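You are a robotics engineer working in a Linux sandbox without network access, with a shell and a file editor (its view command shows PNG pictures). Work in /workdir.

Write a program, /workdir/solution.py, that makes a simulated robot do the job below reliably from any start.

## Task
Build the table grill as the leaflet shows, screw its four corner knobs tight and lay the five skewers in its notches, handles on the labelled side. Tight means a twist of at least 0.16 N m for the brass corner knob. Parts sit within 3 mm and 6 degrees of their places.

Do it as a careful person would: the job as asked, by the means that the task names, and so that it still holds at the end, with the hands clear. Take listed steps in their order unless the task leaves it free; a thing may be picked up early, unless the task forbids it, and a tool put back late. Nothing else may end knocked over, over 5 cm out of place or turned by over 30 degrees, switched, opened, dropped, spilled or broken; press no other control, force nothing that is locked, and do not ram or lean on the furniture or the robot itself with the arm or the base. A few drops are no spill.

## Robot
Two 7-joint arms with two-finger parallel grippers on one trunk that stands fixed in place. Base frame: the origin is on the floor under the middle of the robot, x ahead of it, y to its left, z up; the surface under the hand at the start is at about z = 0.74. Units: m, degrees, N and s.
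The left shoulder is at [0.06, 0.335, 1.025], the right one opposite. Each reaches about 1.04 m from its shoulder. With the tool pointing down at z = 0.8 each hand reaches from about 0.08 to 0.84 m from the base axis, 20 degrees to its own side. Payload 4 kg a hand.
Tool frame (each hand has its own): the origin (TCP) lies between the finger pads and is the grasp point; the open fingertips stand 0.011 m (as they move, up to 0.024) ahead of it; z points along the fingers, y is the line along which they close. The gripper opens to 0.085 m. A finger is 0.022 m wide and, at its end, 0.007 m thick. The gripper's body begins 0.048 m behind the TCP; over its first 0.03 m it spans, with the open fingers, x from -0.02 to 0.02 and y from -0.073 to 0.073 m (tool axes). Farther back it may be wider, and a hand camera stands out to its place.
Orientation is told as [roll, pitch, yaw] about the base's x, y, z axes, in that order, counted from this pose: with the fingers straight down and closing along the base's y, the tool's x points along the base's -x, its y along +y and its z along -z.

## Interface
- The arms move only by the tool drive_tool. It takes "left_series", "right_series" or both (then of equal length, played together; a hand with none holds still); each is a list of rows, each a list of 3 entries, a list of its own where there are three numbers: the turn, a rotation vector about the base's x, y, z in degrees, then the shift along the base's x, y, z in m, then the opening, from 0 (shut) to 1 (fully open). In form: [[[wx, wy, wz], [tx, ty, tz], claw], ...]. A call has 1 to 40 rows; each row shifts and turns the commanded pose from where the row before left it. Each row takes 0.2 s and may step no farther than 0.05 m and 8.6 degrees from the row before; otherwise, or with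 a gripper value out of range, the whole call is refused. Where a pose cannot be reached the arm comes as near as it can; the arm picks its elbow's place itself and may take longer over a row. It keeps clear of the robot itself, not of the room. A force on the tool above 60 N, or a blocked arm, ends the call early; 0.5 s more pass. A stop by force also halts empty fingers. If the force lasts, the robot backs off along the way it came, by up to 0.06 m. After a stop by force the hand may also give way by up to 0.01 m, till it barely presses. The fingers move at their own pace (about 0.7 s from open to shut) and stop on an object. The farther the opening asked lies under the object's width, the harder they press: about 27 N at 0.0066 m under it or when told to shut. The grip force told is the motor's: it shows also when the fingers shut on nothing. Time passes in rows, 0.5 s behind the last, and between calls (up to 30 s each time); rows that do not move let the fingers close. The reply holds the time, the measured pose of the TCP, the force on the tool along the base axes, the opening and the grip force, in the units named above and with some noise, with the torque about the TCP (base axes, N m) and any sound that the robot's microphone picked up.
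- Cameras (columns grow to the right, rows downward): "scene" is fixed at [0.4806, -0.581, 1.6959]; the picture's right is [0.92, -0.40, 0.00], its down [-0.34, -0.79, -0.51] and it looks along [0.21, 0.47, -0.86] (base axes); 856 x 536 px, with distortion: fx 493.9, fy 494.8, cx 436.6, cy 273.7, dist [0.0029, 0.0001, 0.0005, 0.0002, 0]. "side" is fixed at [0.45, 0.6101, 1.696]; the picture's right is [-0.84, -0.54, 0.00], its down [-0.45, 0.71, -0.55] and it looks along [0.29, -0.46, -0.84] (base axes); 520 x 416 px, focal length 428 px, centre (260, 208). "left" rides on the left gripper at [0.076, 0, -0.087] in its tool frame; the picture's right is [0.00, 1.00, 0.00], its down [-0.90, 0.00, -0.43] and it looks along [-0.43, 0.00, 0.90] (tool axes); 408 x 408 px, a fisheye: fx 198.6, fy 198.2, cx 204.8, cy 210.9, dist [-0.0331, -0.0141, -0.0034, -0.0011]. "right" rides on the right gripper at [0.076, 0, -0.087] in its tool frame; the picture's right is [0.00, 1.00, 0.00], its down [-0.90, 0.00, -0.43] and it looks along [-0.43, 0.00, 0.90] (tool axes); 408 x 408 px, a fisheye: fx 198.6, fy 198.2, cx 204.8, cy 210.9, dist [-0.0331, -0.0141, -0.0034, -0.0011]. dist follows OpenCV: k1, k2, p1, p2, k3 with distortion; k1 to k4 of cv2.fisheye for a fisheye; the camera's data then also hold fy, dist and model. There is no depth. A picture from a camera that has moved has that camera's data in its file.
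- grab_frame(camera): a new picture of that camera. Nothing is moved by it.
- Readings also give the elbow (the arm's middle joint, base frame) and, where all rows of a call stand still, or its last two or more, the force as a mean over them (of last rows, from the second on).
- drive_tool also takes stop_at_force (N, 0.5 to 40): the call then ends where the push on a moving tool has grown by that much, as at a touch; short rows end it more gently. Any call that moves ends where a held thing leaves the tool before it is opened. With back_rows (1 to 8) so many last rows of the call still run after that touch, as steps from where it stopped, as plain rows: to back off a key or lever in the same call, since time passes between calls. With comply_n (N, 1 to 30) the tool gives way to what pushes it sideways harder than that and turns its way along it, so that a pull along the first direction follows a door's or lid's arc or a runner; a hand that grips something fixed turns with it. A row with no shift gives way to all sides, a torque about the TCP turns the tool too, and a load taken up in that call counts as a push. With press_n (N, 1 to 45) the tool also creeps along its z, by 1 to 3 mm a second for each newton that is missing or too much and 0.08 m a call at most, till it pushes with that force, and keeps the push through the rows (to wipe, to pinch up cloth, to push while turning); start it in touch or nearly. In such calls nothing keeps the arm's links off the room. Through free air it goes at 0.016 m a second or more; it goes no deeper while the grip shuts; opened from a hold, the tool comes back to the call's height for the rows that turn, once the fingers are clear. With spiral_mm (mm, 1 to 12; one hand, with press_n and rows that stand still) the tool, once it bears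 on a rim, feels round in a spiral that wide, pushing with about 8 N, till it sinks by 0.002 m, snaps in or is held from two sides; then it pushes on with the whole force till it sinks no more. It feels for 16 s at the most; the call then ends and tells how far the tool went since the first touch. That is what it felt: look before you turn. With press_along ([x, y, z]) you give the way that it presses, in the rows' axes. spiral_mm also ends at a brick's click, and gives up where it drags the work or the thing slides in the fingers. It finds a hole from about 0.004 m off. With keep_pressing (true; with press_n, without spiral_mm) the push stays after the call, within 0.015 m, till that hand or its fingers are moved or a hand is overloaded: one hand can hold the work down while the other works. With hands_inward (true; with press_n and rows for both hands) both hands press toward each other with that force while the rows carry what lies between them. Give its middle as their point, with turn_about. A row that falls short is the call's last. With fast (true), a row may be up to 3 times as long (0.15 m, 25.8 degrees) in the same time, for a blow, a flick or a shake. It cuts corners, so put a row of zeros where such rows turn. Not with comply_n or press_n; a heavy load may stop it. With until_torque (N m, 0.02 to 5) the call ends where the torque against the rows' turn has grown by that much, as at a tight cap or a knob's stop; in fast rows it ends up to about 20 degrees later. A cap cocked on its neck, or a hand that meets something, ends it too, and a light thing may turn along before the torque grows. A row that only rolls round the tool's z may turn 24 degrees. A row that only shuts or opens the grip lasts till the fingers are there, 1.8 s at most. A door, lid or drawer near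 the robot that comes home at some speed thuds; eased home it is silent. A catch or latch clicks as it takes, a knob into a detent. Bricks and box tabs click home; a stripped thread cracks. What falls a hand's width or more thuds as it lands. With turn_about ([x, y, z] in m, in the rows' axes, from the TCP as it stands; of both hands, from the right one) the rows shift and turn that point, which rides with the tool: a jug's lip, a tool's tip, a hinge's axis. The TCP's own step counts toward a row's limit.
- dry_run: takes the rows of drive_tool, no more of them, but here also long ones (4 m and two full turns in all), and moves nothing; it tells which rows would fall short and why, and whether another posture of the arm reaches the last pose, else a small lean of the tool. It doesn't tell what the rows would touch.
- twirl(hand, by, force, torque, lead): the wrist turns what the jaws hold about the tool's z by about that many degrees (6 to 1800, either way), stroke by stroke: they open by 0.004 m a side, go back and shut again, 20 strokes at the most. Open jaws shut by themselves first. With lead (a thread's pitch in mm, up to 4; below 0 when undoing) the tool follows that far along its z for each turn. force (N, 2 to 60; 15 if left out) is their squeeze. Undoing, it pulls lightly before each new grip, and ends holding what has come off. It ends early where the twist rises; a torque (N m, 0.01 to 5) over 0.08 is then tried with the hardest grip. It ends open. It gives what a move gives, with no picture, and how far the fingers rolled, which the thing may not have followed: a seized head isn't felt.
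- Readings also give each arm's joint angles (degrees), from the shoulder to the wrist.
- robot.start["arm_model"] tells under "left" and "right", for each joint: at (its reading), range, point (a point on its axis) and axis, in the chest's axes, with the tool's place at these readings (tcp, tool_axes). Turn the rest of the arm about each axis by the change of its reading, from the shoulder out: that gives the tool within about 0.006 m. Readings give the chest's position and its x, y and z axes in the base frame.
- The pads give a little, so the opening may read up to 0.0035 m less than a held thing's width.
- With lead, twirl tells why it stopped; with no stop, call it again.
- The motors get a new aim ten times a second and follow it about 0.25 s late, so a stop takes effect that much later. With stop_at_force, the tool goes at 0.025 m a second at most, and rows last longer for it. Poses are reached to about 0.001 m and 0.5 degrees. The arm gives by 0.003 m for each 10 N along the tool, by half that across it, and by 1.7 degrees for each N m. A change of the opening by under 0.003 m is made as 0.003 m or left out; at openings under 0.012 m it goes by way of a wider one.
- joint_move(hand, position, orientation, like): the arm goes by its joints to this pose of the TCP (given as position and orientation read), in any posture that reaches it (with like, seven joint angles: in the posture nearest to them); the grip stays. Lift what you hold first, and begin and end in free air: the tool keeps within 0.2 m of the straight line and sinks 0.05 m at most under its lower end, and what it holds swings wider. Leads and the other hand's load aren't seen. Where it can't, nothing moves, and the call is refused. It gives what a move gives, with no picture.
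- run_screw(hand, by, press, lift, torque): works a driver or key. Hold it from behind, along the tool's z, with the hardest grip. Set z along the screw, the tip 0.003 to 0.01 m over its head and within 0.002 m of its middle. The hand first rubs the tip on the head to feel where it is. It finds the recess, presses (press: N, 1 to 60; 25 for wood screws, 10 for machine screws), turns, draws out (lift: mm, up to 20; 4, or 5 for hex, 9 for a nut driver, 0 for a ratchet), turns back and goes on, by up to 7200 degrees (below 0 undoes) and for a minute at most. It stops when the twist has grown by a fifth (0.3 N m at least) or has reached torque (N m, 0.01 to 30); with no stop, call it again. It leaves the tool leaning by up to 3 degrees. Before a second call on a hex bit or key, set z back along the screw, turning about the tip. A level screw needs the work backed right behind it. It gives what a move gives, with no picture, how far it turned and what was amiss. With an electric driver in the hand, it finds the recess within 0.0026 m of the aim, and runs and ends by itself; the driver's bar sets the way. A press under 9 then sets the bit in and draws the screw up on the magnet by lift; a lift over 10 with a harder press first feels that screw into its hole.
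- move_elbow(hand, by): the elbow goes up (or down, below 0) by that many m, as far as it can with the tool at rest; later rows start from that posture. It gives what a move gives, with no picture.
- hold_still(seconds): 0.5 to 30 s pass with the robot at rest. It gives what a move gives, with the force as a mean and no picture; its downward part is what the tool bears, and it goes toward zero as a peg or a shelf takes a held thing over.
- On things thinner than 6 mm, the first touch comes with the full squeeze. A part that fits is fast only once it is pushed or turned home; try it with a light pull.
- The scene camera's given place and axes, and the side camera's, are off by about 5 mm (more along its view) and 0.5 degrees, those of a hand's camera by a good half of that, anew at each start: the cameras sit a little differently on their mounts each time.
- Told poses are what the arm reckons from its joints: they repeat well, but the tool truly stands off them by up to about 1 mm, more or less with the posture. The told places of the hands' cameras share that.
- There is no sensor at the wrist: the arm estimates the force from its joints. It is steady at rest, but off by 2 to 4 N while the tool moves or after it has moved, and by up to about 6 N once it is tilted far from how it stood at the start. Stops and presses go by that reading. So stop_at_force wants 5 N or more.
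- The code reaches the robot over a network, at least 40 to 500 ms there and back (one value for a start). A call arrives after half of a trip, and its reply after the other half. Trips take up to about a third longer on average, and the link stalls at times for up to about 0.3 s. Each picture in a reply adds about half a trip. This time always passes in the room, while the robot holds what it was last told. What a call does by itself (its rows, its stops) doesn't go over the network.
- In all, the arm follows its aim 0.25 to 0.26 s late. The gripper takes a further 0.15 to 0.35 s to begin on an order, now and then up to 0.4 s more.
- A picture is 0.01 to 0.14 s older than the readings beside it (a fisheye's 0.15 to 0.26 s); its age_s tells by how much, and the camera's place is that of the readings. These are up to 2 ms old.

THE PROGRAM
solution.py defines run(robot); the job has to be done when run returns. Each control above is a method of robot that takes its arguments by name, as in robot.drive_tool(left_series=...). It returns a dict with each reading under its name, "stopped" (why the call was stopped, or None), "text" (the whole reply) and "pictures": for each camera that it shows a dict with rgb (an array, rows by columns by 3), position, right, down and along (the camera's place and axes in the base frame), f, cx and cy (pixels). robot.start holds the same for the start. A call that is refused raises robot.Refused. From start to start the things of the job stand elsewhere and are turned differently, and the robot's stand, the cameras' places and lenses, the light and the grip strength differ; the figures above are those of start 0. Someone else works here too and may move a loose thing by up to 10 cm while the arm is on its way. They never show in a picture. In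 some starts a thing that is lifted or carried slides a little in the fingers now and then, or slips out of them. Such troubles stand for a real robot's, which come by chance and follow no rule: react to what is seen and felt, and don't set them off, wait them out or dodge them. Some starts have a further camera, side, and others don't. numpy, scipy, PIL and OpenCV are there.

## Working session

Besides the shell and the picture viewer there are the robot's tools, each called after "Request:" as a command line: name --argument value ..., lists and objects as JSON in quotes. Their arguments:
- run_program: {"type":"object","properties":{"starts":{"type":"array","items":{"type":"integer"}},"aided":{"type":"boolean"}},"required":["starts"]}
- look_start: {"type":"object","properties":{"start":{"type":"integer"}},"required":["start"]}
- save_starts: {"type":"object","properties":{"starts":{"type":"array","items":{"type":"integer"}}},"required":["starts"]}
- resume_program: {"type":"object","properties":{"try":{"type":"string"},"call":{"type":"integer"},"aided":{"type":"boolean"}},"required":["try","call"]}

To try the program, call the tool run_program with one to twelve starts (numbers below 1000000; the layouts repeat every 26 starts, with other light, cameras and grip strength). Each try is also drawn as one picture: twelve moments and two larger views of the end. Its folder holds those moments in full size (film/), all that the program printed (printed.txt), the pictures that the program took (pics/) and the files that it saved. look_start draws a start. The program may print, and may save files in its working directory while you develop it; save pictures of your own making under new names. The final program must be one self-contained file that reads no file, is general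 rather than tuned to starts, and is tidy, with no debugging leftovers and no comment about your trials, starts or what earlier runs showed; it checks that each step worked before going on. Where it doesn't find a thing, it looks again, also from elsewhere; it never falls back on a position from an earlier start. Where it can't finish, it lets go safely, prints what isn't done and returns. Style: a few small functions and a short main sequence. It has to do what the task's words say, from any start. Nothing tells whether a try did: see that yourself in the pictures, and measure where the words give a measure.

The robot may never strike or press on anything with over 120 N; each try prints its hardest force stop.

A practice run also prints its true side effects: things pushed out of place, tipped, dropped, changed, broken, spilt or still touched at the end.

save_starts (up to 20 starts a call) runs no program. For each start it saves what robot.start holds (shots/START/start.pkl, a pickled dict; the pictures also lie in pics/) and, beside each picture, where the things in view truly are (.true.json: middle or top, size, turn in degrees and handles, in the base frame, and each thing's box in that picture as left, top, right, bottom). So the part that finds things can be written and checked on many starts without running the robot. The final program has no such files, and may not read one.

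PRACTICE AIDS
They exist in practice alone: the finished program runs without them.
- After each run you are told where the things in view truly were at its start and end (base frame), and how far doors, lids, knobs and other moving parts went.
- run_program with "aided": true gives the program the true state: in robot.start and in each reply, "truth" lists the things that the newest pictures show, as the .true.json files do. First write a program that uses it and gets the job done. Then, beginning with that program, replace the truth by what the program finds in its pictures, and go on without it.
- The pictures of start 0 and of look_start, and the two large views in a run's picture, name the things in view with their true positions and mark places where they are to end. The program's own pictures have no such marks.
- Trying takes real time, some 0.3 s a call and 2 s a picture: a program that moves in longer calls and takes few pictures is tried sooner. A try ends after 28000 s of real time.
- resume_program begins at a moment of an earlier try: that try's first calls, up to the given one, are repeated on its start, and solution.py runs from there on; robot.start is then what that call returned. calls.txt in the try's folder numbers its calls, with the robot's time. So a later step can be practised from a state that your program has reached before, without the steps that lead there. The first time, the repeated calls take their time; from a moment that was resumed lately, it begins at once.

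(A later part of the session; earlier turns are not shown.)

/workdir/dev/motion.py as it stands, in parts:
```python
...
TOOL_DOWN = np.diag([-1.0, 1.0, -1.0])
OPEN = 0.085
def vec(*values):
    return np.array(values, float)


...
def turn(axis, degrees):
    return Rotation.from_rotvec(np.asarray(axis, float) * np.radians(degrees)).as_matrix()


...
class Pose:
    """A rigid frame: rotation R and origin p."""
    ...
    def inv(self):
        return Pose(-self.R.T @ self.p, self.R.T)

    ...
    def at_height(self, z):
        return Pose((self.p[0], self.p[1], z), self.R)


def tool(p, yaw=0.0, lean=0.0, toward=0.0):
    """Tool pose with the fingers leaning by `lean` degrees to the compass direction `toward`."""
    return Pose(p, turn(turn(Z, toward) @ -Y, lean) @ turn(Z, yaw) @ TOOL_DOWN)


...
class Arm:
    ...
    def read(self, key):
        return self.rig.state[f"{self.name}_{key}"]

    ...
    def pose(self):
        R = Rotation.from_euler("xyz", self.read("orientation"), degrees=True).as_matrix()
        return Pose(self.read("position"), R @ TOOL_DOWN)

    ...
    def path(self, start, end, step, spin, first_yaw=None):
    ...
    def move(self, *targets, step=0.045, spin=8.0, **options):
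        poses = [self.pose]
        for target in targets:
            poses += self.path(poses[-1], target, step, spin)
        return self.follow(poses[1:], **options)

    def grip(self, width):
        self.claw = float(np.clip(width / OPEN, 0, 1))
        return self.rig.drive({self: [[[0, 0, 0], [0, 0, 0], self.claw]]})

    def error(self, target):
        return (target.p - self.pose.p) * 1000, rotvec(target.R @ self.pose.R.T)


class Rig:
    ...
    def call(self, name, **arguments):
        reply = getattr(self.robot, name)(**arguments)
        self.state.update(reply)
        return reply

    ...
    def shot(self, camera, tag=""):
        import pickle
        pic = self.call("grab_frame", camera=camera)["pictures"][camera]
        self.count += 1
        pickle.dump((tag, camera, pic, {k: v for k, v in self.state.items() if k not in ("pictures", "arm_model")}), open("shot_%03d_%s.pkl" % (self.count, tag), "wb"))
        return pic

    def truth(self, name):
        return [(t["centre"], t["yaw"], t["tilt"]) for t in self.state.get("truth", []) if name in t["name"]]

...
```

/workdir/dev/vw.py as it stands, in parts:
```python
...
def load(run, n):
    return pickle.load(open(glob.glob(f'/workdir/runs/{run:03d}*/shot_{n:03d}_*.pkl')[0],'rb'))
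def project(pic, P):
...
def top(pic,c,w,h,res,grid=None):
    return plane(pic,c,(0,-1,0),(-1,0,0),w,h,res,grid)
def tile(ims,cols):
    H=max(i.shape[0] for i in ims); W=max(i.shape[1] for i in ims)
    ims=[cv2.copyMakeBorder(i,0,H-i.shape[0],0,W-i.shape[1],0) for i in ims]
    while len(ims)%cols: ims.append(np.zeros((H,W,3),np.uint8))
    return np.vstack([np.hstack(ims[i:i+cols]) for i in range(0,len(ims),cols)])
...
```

View /workdir/tmp/v.png

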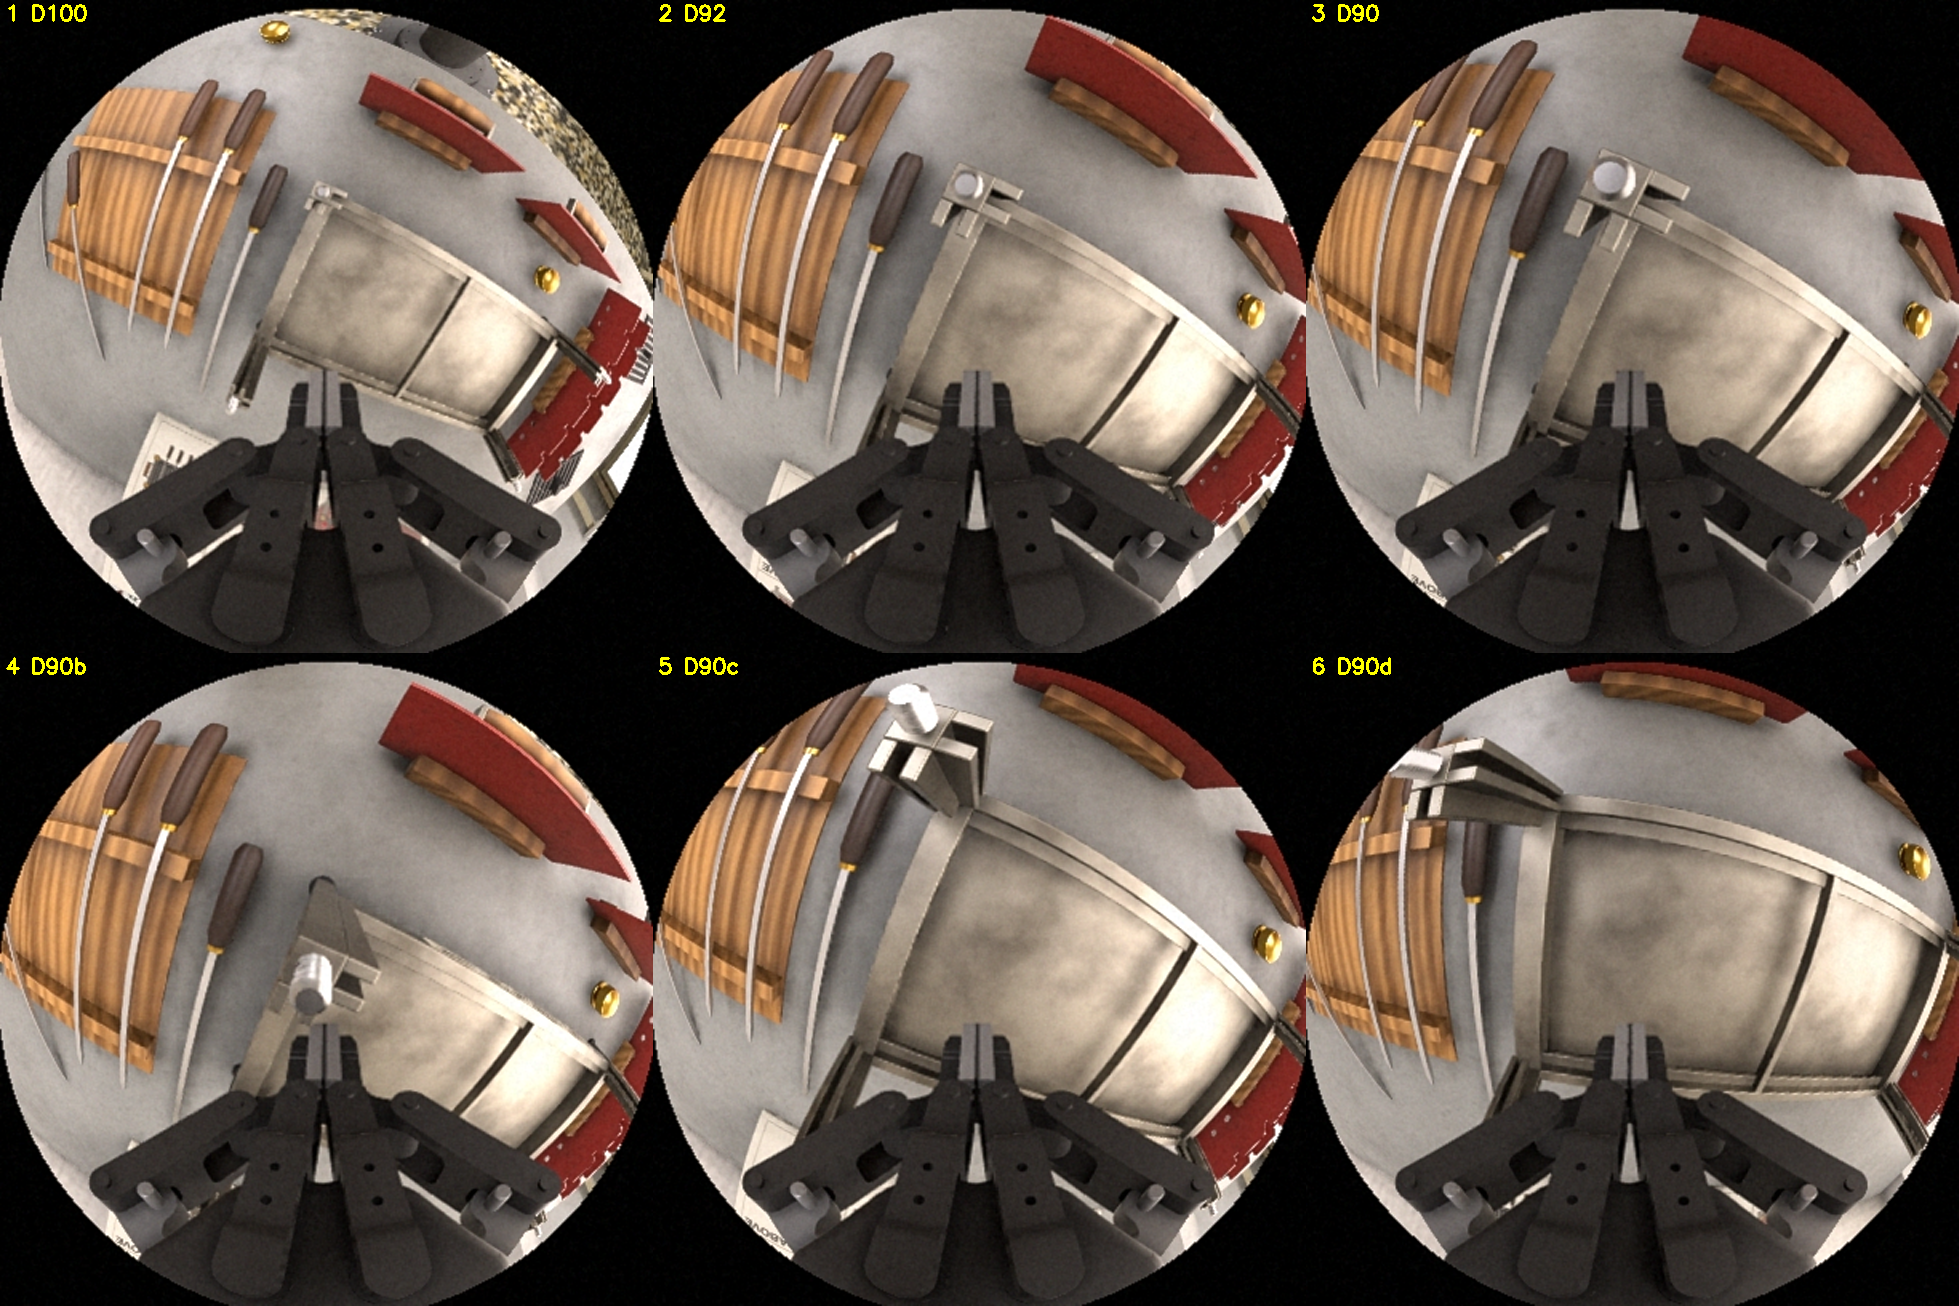

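```bash
cd /workdir && cat > tmp/m.py <<'E'
import pickle,cv2,numpy as np,sys
sys.path.insert(0,'dev'); import vw
ims=[]
for s in range(26):
    st=pickle.load(open(f'shots/{s}/start.pkl','rb'))
    ims.append(vw.top(st['pictures']['scene'],(0.72,0.03,0.75),1.35,0.62,0.0028))
    cv2.putText(ims[-1],str(s),(5,20),0,0.7,(0,255,255),2)
cv2.imwrite('tmp/v.png',vw.tile(ims,4))
E
python3 tmp/m.py; python3 dev/vw.py 7 1,2,3,4,5,6 1.6 3 tmp/v2.png
```

```text
(no output)
```

View /workdir/tmp/v.png

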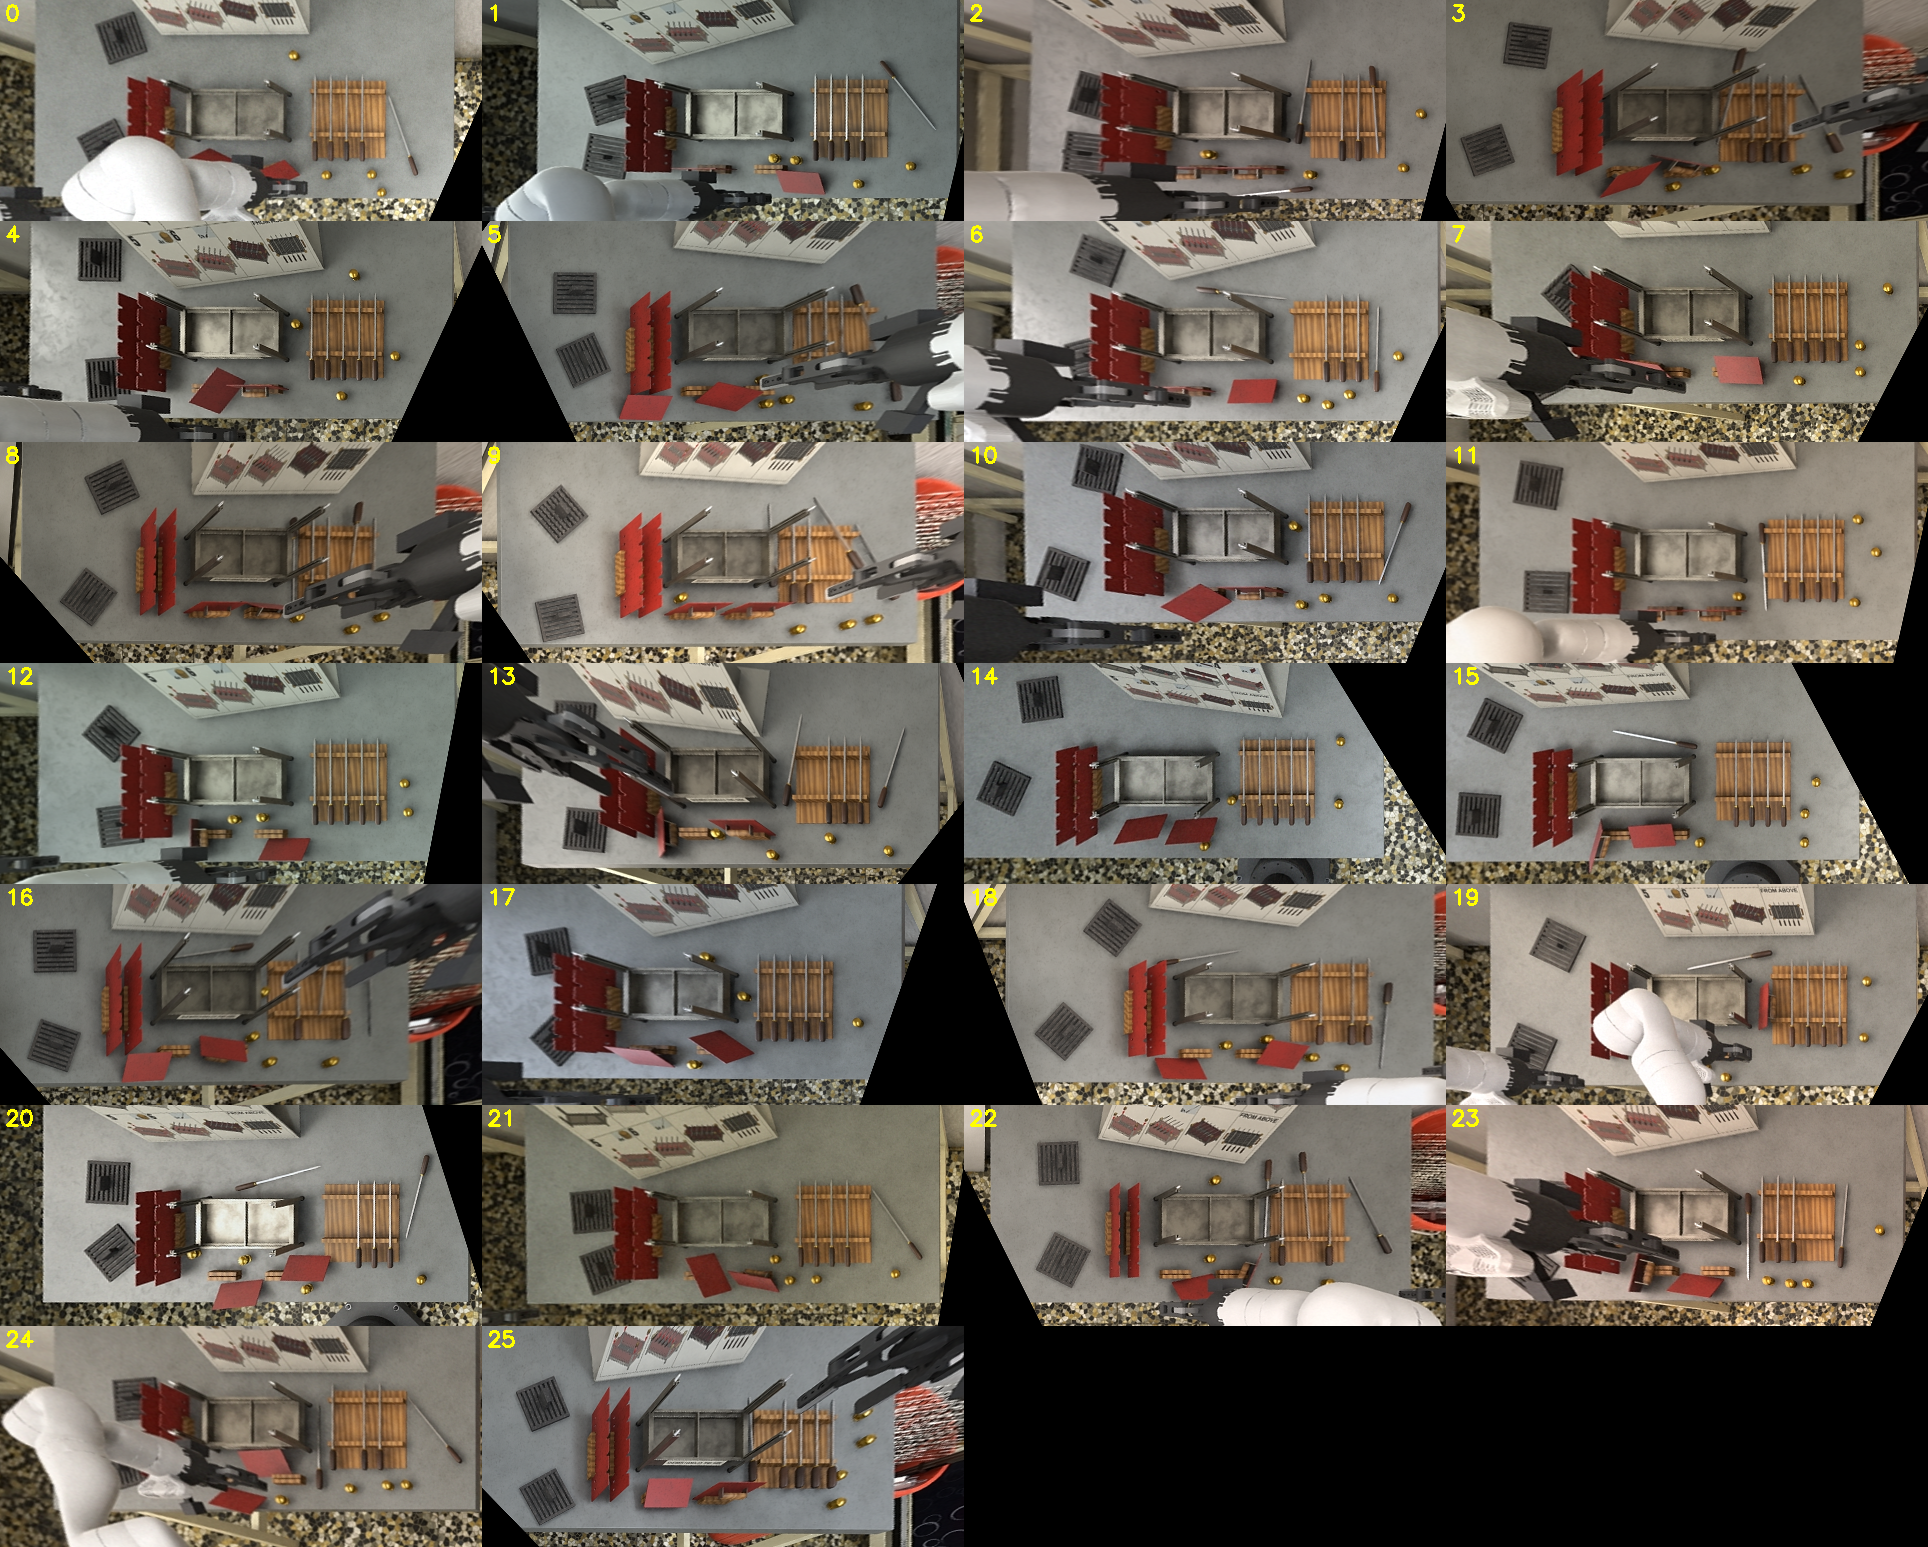

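```bash
cd /workdir && cat > dev/hand.py <<'E'

def tip_reach(gap):
    """How far the fingertips stand ahead of the TCP at this opening."""
    return np.sqrt(0.0575 ** 2 - (gap / 2 - 0.0055) ** 2) - 0.033


def hand_balls(gap):
    """Balls (x, y, z, radius) in the tool frame that fill the hand and its wrist."""
    g, tip = gap / 2, tip_reach(gap)
    knee = np.arctan2(tip + 0.033, g - 0.0055) - 0.992
    knee = vec(0.0306 + 0.0317 * np.cos(knee), -0.0835 + 0.0317 * np.sin(knee))
    heel, joint = vec(g + 0.0257, tip - 0.051), vec(g + 0.0077, tip - 0.0445)
    half = [(x, g + 0.004, tip - z, 0.004) for x in (-0.0075, 0, 0.0075) for z in (0.0035, 0.010, 0.017)]
    half += [(x, g + 0.007, tip - 0.028, 0.007) for x in (-0.005, 0.005)]
    half += [(x, *(heel + t * (knee - heel)), 0.009) for x in (-0.006, 0.006) for t in (0, 0.33, 0.67, 1)]
    half += [(x, *(joint + t * (vec(0.0132, -0.0775) - joint)), 0.008) for x in (-0.012, 0, 0.012) for t in (0, 0.25, 0.5, 0.75)]
    half += [(0, 0.035, -0.088, 0.018)]
    trunk = [(0, 0, -0.103, 0.038), (0, 0, -0.125, 0.04)] + [(0, 0, -z, 0.048) for z in np.arange(0.16, 0.33, 0.03)]
    camera = [(0.05, 0, -0.115, 0.022)] + [(0.082, y, -0.102, 0.022) for y in (-0.008, 0.008)]
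    return np.array(half + [(x, -y, z, r) for x, y, z, r in half] + trunk + camera)
E
cat > tmp/h.py <<'E'
import sys,pickle; sys.path.insert(0,'dev'); import vw
exec(open('dev/motion.py').read()); exec(open('dev/hand.py').read())
ims=[]
for s,cam,side in ((25,'scene','right'),(13,'scene','left'),(3,'scene','right'),(0,'side','left'),(0,'side','right'),(16,'scene','right')):
    st=pickle.load(open(f'shots/{s}/start.pkl','rb')); pic=st['pictures'][cam]
    R=Rotation.from_euler('xyz',st[side+'_orientation'],degrees=True).as_matrix()@TOOL_DOWN
    T=Pose(st[side+'_position'],R); B=hand_balls(0.085); P=T@B[:,:3]
    uv=vw.project(pic,P); d=np.linalg.norm(P-pic['position'],axis=1)
    c=vw.project(pic,T@vec(0.02,0,-0.08)); k=5; w=65
    M=np.array([[k,0,-k*(c[0]-w)],[0,k,-k*(c[1]-w)]])
    im=cv2.warpAffine(np.ascontiguousarray(pic['rgb'][:,:,::-1]),M,(2*w*k,2*w*k),flags=cv2.INTER_CUBIC)
    im=(255*(im/255.)**0.6).astype(np.uint8)
    for (u,v),r,dd in zip(uv,B[:,3],d):
        if r>0.015: cv2.circle(im,(int(k*(u-c[0]+w)),int(k*(v-c[1]+w))),int(k*r/dd*pic['f']),(0,255,0),1)
        else: cv2.circle(im,(int(k*(u-c[0]+w)),int(k*(v-c[1]+w))),2,(0,0,255),-1)
    ims.append(im)
cv2.imwrite('tmp/v.png',vw.tile(ims,3))
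for s in range(0,26,3):
    st=pickle.load(open(f'shots/{s}/start.pkl','rb')); print(s,st['chest position'],st['chest axes'][0])
print(st['arm_model']['left'])
E
python3 tmp/h.py
```

```text
0 [0.0001, 0.0, 1.0248] [1.0, -0.0004, 0.0]
3 [0.0, -0.0002, 1.0247] [1.0, -0.0004, 0.0]
6 [0.0001, 0.0001, 1.0247] [1.0, -0.0004, 0.0]
9 [-0.0001, -0.0, 1.0247] [1.0, -0.0004, 0.0]
12 [-0.0, 0.0001, 1.0247] [1.0, -0.0004, 0.0]
15 [-0.0001, -0.0, 1.0246] [1.0, 0.0, 0.0]
18 [-0.0002, 0.0, 1.0249] [1.0, -0.0004, 0.0]
21 [-0.0, -0.0, 1.0249] [1.0, -0.0004, 0.0]
24 [0.0001, -0.0002, 1.0249] [1.0, -0.0004, 0.0]
{'at': [-31.17, 5.6, 10.74, 97.92, -1.01, 76.56, -137.96], 'range': [[-175.0, 175.0], [-126.0, 126.0], [-175.0, 175.0], [2.0, 145.0], [-175.0, 175.0], [-117.0, 117.0], [-175.0, 175.0]], 'point': [[0.06, 0.33, -0.1284], [0.0572, 0.3346, 0.0], [0.0715, 0.3507, 0.2094], [0.0933, 0.3565, 0.4186], [0.2479, 0.4877, 0.3701], [0.3245, 0.5567, 0.3456], [0.3245, 0.5567, 0.1781]], 'axis': [[0.0, 0.0, -1.0], [-0.5176, 0.8556, 0.0], [0.0835, 0.0505, 0.9952], [-0.6672, 0.7447, 0.0182], [0.7216, 0.6522, -0.2321], [-0.6703, 0.7421, 0.0011], [-0.0005, 0.001, -1.0]], 'slides': [False, False, False, False, False, False, False], 'tcp': [0.3245, 0.5569, 0.0361], 'tool_axes': [[-1.0, -0.001, 0.0005], [-0.001, 1.0, 0.001], [-0.0005, 0.001, -1.0]]}
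```

View /workdir/tmp/v.png

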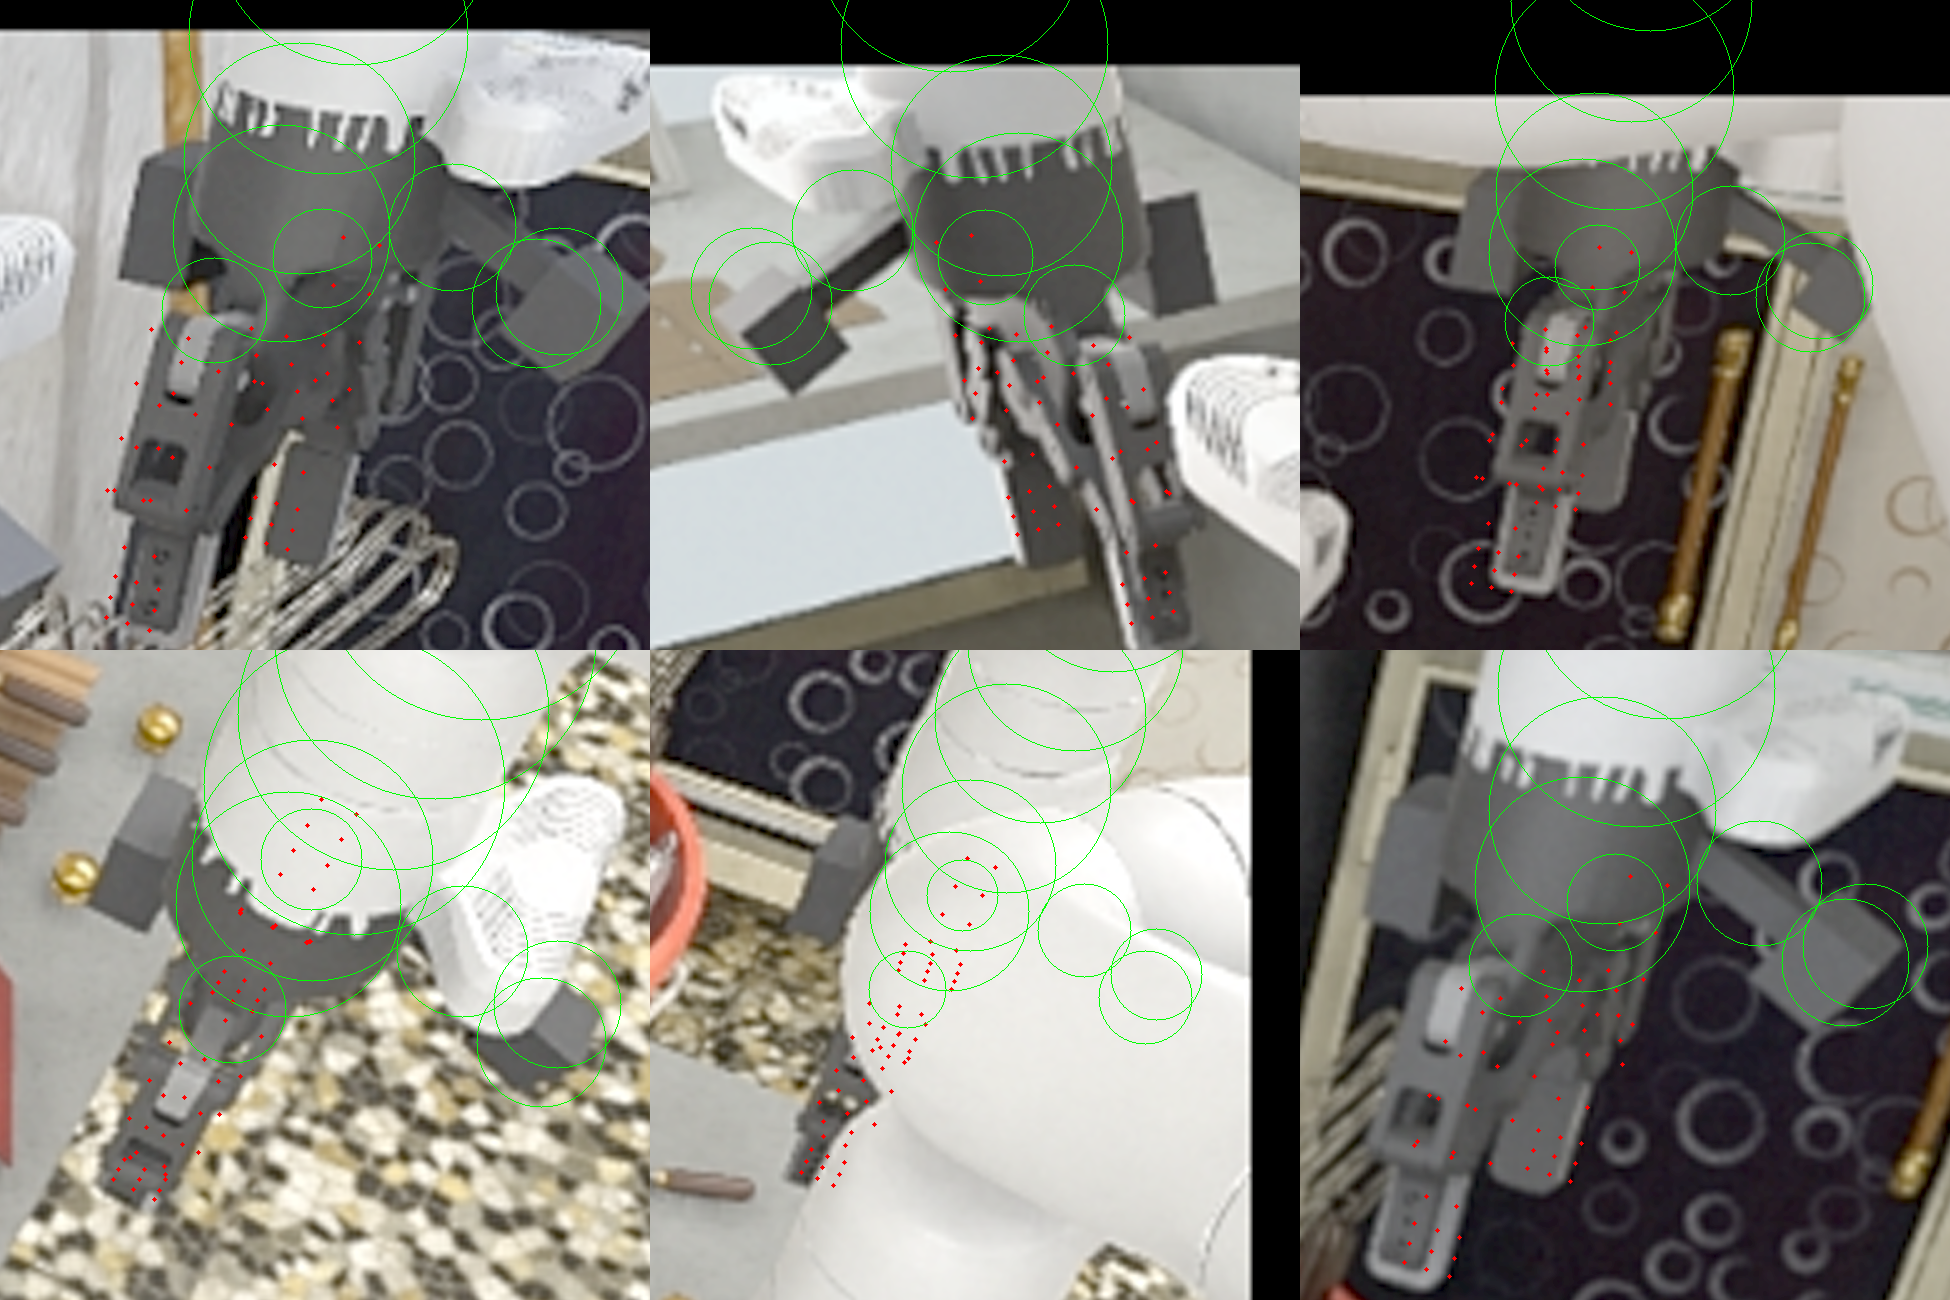

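```bash
cd /workdir && python3 - <<'E'
s=open('dev/hand.py').read()
s=s.replace("""    camera = [(0.05, 0, -0.115, 0.022)] + [(0.082, y, -0.102, 0.022) for y in (-0.008, 0.008)]
""","""    camera = [(0.05, 0, -0.115, 0.016), (0.08, 0, -0.097, 0.022), (-0.045, 0, -0.11, 0.02)]
    camera += [(0.06, y, -0.16, 0.028) for y in (-0.025, 0, 0.025)]
""")
open('dev/hand.py','w').write(s)
E
cat > dev/x.py <<'E'

np.set_printoptions(precision=4, suppress=True, linewidth=200)
def rep(a,t=None,tag=''):
    e=a.error(t) if t is not None else (a.pose.p*1000,np.array(a.read('orientation')))
    print(tag,a.name[0],e[0].round(1),e[1].round(1),'F',a.read('force'),'T',a.read('ft_torque'),'gap',a.gap,a.read('grip_force'),'j7',a.read('joint angles')[6],'t',a.rig.state['time'],[l for l in a.rig.state['text'].split('\n') if 'sound' in l.lower() or 'hear' in l.lower()])
def go(a,t,z=1.0):
    a.move(a.pose.at_height(max(z,a.pose.p[2])) if a.pose.p[2]<z else a.pose, t.at_height(z))
def fine(a,t):
    a.move(t,step=0.015)
    if np.abs(a.error(t)[0]).max()>0.6: a.move(t)
E
cat > dev/e6.py <<'E'
def run(robot):
    g=Rig(robot); L,R=g.left,g.right
    px,py=0.705,0.035
    R.move(tool((0.45,-0.4,1.05),-150))
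    print(g.call('dry_run',left_series=[[[0,0,90],[0.1,0.3,-0.1],1],[[0,0,0],[0.5,0,0],1]]))
    for (x,y,fin,lean,dy) in ((0.549,0.471,101,0,0.0615),(0.845,0.469,41,20,-0.0615)):
        yaw=fin if fin>90 else fin+180
        tip=vec(x,y,0.749+0.011*np.sin(np.radians(lean)))
        t=tool(tip,yaw,lean,fin); t=t+-0.0235*t.R[:,2]
        L.claw=0.03/OPEN
        go(L,t); g.shot('left','gr_hi'); L.move(t+0.05*Z); g.shot('left','gr_lo'); L.move(t+0.01*Z); fine(L,t); rep(L,t,'at')
        L.grip(0); rep(L,t,'grip')
        L.move(t+0.05*Z,step=0.02); rep(L,t,'lift'); g.shot('left','gr_held'); print(g.truth('grate'))
        obj=Pose((x,y,0.74),turn(Z,fin)); hold=obj.inv()@t
        goal=Pose((px,py+dy,0.772),turn(Z,0 if lean else 180))@hold
        go(L,goal); g.shot('left','gr_over'); L.move(goal+0.03*Z); fine(L,goal+0.016*Z); g.shot('left','gr_near'); print(g.truth('grate')); rep(L,goal,'above')
        L.move(goal+-0.01*Z,step=0.003,stop_at_force=8); rep(L,goal,'down')
        L.grip(0.03); L.move(L.pose+0.05*Z); g.shot('left','gr_in'); print(g.truth('grate'),g.truth('pan'))
    # end walls
    for (y,spot) in ((py+0.08,(0.62,0.56)),(py-0.08,(0.62,0.42))):
        wall=Pose((0.555,y,0.743),turn(Z,-90))
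        t=tool((0.555,y,0.813-0.013+0.024),90)
        L.claw=0.02/OPEN
        go(L,t); L.move(t+0.04*Z); g.shot('left','ew_pre'); L.move(t+0.015*Z); fine(L,t); rep(L,t,'at')
        L.grip(0); rep(L,t,'grip'); L.move(t+0.05*Z,step=0.01); g.shot('left','ew_held'); print(g.truth('end wall')); rep(L,t,'lift')
        hold=wall.inv()@t
        rest=Pose((spot[0],spot[1],0.741),turn(Z,-90)@turn(X,57))
        goal=rest@hold
        go(L,goal); g.shot('left','ew_air'); L.move(goal+0.015*Z); L.move(goal,step=0.004,stop_at_force=8); rep(L,goal,'park')
        L.grip(0.015); L.move(L.pose+-0.03*L.pose.R[:,2],step=0.01); L.move(L.pose+0.05*Z); g.shot('left','ew_parked'); print(g.truth('end wall'))
    L.move(L.pose.at_height(1.0))
E
cat dev/motion.py dev/hand.py dev/x.py dev/e6.py > solution.py
```

```text
(no output)
```

Request:
run_program --starts '[9]' --aided true

```text
start 9: the program ran to its end; ended at 133 s after 75 calls; force stops 0; side effects: none; picture: runs/009_start9/film.png
truly, at the start (base frame, m): notched grill wall middle [0.67, 0.245, 0.778], turned 0.0 degrees; grill end wall middle [0.541, 0.115, 0.778], turned -90.0 degrees; cast charcoal grate middle [0.549, 0.471, 0.754], turned -169.0 degrees; notched grill wall middle [0.67, 0.297, 0.778], turned 0.0 degrees; grill end wall middle [0.541, -0.045, 0.778], turned -90.0 degrees; cast charcoal grate middle [0.845, 0.469, 0.754], turned 131.0 degrees; dark-handled skewer middle [0.7, -0.177, 0.76], turned -90.0 degrees; dark-handled skewer middle [0.7, -0.221, 0.76], turned -90.0 degrees; dark-handled skewer middle [0.754, -0.134, 0.745], turned -90.0 degrees; dark-handled skewer middle [0.779, -0.301, 0.761], turned -74.0 degrees; dark-handled skewer middle [0.705, -0.433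, 0.745], turned -65.0 degrees; brass corner knob middle [0.601, 0.13, 0.752], turned 168.0 degrees; brass corner knob middle [0.509, -0.202, 0.752], turned 27.0 degrees; brass corner knob middle [0.523, -0.345, 0.752], turned -53.0 degrees; brass corner knob middle [0.538, -0.42, 0.752], turned -179.0 degrees; table grill pan middle [0.705, 0.035, 0.801], turned -90.0 degrees
truly, at the end (base frame, m): notched grill wall middle [0.67, 0.245, 0.778], turned 0.0 degrees; grill end wall middle [0.541, 0.112, 0.778], turned -90.0 degrees; cast charcoal grate middle [0.705, 0.098, 0.791], turned -90.0 degrees; notched grill wall middle [0.67, 0.297, 0.778], turned 0.0 degrees; grill end wall middle [0.583, 0.419, 0.747], turned -89.0 degrees; cast charcoal grate middle [0.708, -0.026, 0.785], turned 90.0 degrees; dark-handled skewer middle [0.7, -0.177, 0.76], turned -90.0 degrees; dark-handled skewer middle [0.7, -0.221, 0.76], turned -90.0 degrees; dark-handled skewer middle [0.754, -0.134, 0.745], turned -90.0 degrees; dark-handled skewer middle [0.779, -0.301, 0.761], turned -74.0 degrees; dark-handled skewer middle [0.705, -0.433, 0.745], turned -65.0 degrees; brass corner knob middle [0.601, 0.13, 0.752], turned 168.0 degrees; brass corner knob middle [0.509, -0.202, 0.752], turned 27.0 degrees; brass corner knob middle [0.523, -0.345, 0.752], turned -53.0 degrees; brass corner knob middle [0.538, -0.42, 0.752], turned -179.0 degrees
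0 degrees)']
at l [0.1 0.  0.5] [-0.3 -0.1  0.1] F [-0.5, 0.2, 0.1] T [-0.16, -0.31, 0.07] gap 0.0297 0.1 j7 -32.6 t 45.7 []
grip l [0.1 0.1 0.5] [-0.2 -0.   0.1] F [-1.1, -0.3, -0.2] T [-0.1, -0.48, 0.12] gap 0.0119 36.1 j7 -32.5 t 47.4 []
lift l [ -0.2   0.  -50. ] [-0.1 -0.1  0. ] F [-0.5, 0.2, -5.4] T [-0.25, -0.1, -0.24] gap 0.0119 35.7 j7 -32.2 t 48.9 []
[([0.705, 0.098, 0.791], -90.0, 3), ([0.845, 0.47, 0.804], 131.0, 0)]
STOP None ['left hand out of reach, approached as far as the arm can: row 4 (row 4: joint 4 at its end (1 is at the shoulder); short by 0.034 m and 0.0 degrees)']
[([0.705, 0.098, 0.791], -90.0, 3), ([0.706, -0.027, 0.805], 90.0, 13)]
above l [  0.6   0.6 -16.1] [ 0.3 -0.2  0. ] F [0.4, 1.9, -4.2] T [-0.35, 0.1, -0.09] gap 0.0119 35.8 j7 -29.6 t 61.2 []
down l [-1.4  0.1  4.2] [0.1 0.  0. ] F [2.8, 1.9, 2.2] T [-0.6, 0.41, -0.26] gap 0.0119 35.5 j7 -29.8 t 64.5 []
[([0.705, 0.098, 0.791], -90.0, 3), ([0.708, -0.026, 0.785], 90.0, 9)] [([0.705, 0.034, 0.801], -90.0, 0)]
at l [ 0.5  0.3 -0.1] [ 0.2 -0.  -0. ] F [-0.8, 1.0, 1.5] T [-0.28, -0.16, 0.01] gap 0.0196 0.2 j7 64.1 t 80.1 []
grip l [ 0.6  0.  -0.3] [ 0.2  0.1 -0. ] F [-0.2, 1.5, 1.9] T [-0.32, -0.08, 0.0] gap 0.0021 30.1 j7 64.2 t 82.3 []
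STOP stopped in row 5 (left hand): the held thing left the tool; the commanded pose is now the measured one []
[([0.541, 0.112, 0.778], -90.0, 2), ([0.541, -0.045, 0.778], -90.0, 1)]
lift l [ -0.3   0.6 -49.6] [0. 0. 0.] F [-1.0, 0.7, 0.9] T [-0.3, -0.18, -0.18] gap 0.0 29.9 j7 64.1 t 84.2 []
park l [-0.   0.6  0. ] [-0.3  0.2  0.1] F [-1.6, -0.4, -1.3] T [-0.11, -0.21, 0.02] gap 0.0 28.5 j7 149.2 t 94.8 []
[([0.541, 0.112, 0.778], -90.0, 2), ([0.541, -0.045, 0.778], -90.0, 1)]
at l [ 0.3 -1.   0.3] [ 0.1 -0.2  0.2] F [-0.1, 2.2, 1.3] T [-0.31, -0.3, 0.13] gap 0.0199 0.1 j7 41.9 t 111.0 []
grip l [ 0.3 -0.9  0.4] [ 0.1 -0.2  0.2] F [0.0, 2.3, 1.4] T [-0.32, -0.28, 0.15] gap 0.0021 30.0 j7 41.9 t 112.7 []
[([0.541, 0.112, 0.778], -90.0, 2), ([0.542, -0.046, 0.828], -90.0, 0)]
lift l [  0.6   0.6 -49.4] [-0.2  0.1  0.2] F [-1.1, 0.1, -1.5] T [-0.16, -0.28, -0.05] gap 0.0021 30.2 j7 42.4 t 114.9 []
park l [-0.1  0.1 -0.1] [0.1 0.3 0.1] F [-3.0, 2.8, -1.6] T [-0.33, -0.47, -0.31] gap 0.0021 30.3 j7 84.8 t 124.7 []
STOP None ['left hand out of reach, approached as far as the arm can: row 3 (row 3: joint 4 at its end (1 is at the shoulder); short by 0.005 m and 0.0 degrees)']
[([0.541, 0.112, 0.778], -90.0, 2), ([0.583, 0.419, 0.747], -89.0, 59)]
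```

```bash
cd /workdir && head -c 2500 runs/009_start9/printed.txt; ls runs/009_start9 | tr '\n' ' '; cat runs/009_start9/calls.txt | head -30; python3 dev/vw.py 9 1,2,3,4,5,6,9,11,12,13,14,19 1.2 4 tmp/v.png
```

```text
{'stopped': None, 'text': 'left hand would fall short: row 2 (row 2: joint 4 at its end (1 is at the shoulder); short by 0.306 m and 0.0 degrees; no clear posture reaches the last pose from here)', 'left hand would fall short': 'row 2 (row 2: joint 4 at its end (1 is at the shoulder); short by 0.306 m and 0.0 degrees; no clear posture reaches the last pose from here)', 'truth': [{'name': 'notched grill wall', 'centre': [0.67, 0.245, 0.778], 'size': [0.249, 0.002, 0.07], 'yaw': 0.0, 'tilt': 0, 'foot_top_z': [0.743, 0.813]}, {'name': 'grill end wall', 'centre': [0.541, 0.115, 0.778], 'size': [0.119, 0.03, 0.07], 'yaw': -90.0, 'tilt': 1, 'foot_top_z': [0.743, 0.813]}, {'name': 'cast charcoal grate', 'centre': [0.549, 0.471, 0.754], 'size': [0.115, 0.12, 0.028], 'yaw': -169.0, 'tilt': 0, 'foot_top_z': [0.74, 0.768]}, {'name': 'notched grill wall', 'centre': [0.67, 0.297, 0.778], 'size': [0.249, 0.002, 0.07], 'yaw': 0.0, 'tilt': 0, 'foot_top_z': [0.743, 0.813]}, {'name': 'grill end wall', 'centre': [0.541, -0.045, 0.778], 'size': [0.119, 0.03, 0.07], 'yaw': -90.0, 'tilt': 1, 'foot_top_z': [0.743, 0.813]}, {'name': 'cast charcoal grate', 'centre': [0.845, 0.469, 0.754], 'size': [0.115, 0.12, 0.028], 'yaw': 131.0, 'tilt': 0, 'foot_top_z': [0.74, 0.768]}, {'name': 'dark-handled skewer', 'centre': [0.7, -0.177, 0.76], 'size': [0.015, 0.243, 0.015], 'yaw': -90.0, 'tilt': 0, 'foot_top_z': [0.753, 0.768]}, {'name': 'dark-handled skewer', 'centre': [0.7, -0.221, 0.76], 'size': [0.015, 0.243, 0.015], 'yaw': -90.0, 'tilt': 0, 'foot_top_z': [0.753, 0.768]}, {'name':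 'dark-handled skewer', 'centre': [0.754, -0.134, 0.745], 'size': [0.015, 0.243, 0.015], 'yaw': -90.0, 'tilt': 2, 'foot_top_z': [0.734, 0.756]}, {'name': 'dark-handled skewer', 'centre': [0.779, -0.301, 0.761], 'size': [0.015, 0.243, 0.015], 'yaw': -74.0, 'tilt': 10, 'foot_top_z': [0.733, 0.789]}, {'name': 'dark-handled skewer', 'centre': [0.705, -0.433, 0.745], 'size': [0.015, 0.243, 0.015], 'yaw': -65.0, 'tilt': 2, 'foot_top_z': [0.734, 0.756]}, {'name': 'brass corner knob', 'centre': [0.601, 0.13, 0.752], 'size': [0.024, 0.024, 0.024], 'yaw': 168.0, 'tilt': 0, 'foot_top_z': [0.74, 0.763]}, {'name': 'brass corner knob', 'centre': [0.509, -0.202, 0.752], 'size': [0.024, 0.024, 0.024], 'yaw': 27.0, 'tilt': 0, 'foot_top_z': [0.74, 0.763]}, {'name': 'brass corner knob', 'centre': [0.523, -0.345, 0.752], 'size': [0.024, 0.024, 0.024], 'yaw': -53.0, 'tilt': 0, 'foot_top_z': [0.74, 0.763]}, {'name': 'brass corner kncalls.txt film film.png pics printed.txt shot_001_gr_hi.pkl shot_002_gr_lo.pkl shot_003_gr_held.pkl shot_004_gr_over.pkl shot_005_gr_near.pkl shot_006_gr_in.pkl shot_007_gr_hi.pkl shot_008_gr_lo.pkl shot_009_gr_held.pkl shot_010_gr_over.pkl shot_011_gr_near.pkl shot_012_gr_in.pkl shot_013_ew_pre.pkl shot_014_ew_held.pkl shot_015_ew_air.pkl shot_016_ew_parked.pkl shot_017_ew_pre.pkl shot_018_ew_held.pkl shot_019_ew_air.pkl shot_020_ew_parked.pkl solution.py 1 4.5 s drive_tool
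2 4.9 s dry_run
3 9.7 s drive_tool
4 10.1 s grab_frame
5 11.9 s drive_tool
6 12.4 s grab_frame
7 13.7 s drive_tool
8 14.7 s drive_tool
9 16.3 s drive_tool
10 17.8 s drive_tool
11 18.1 s grab_frame
12 22.7 s drive_tool
13 23.1 s grab_frame
14 25.4 s drive_tool
15 26.7 s drive_tool
16 27.8 s drive_tool
17 28.2 s grab_frame
18 30.4 s drive_tool
19 32.1 s drive_tool
20 33.4 s drive_tool
21 33.8 s grab_frame
22 36.2 s drive_tool
23 36.8 s grab_frame
24 40.2 s drive_tool
25 40.6 s grab_frame
26 41.9 s drive_tool
27 43.8 s drive_tool
28 45.7 s drive_tool
29 47.4 s drive_tool
30 48.9 s drive_tool
```

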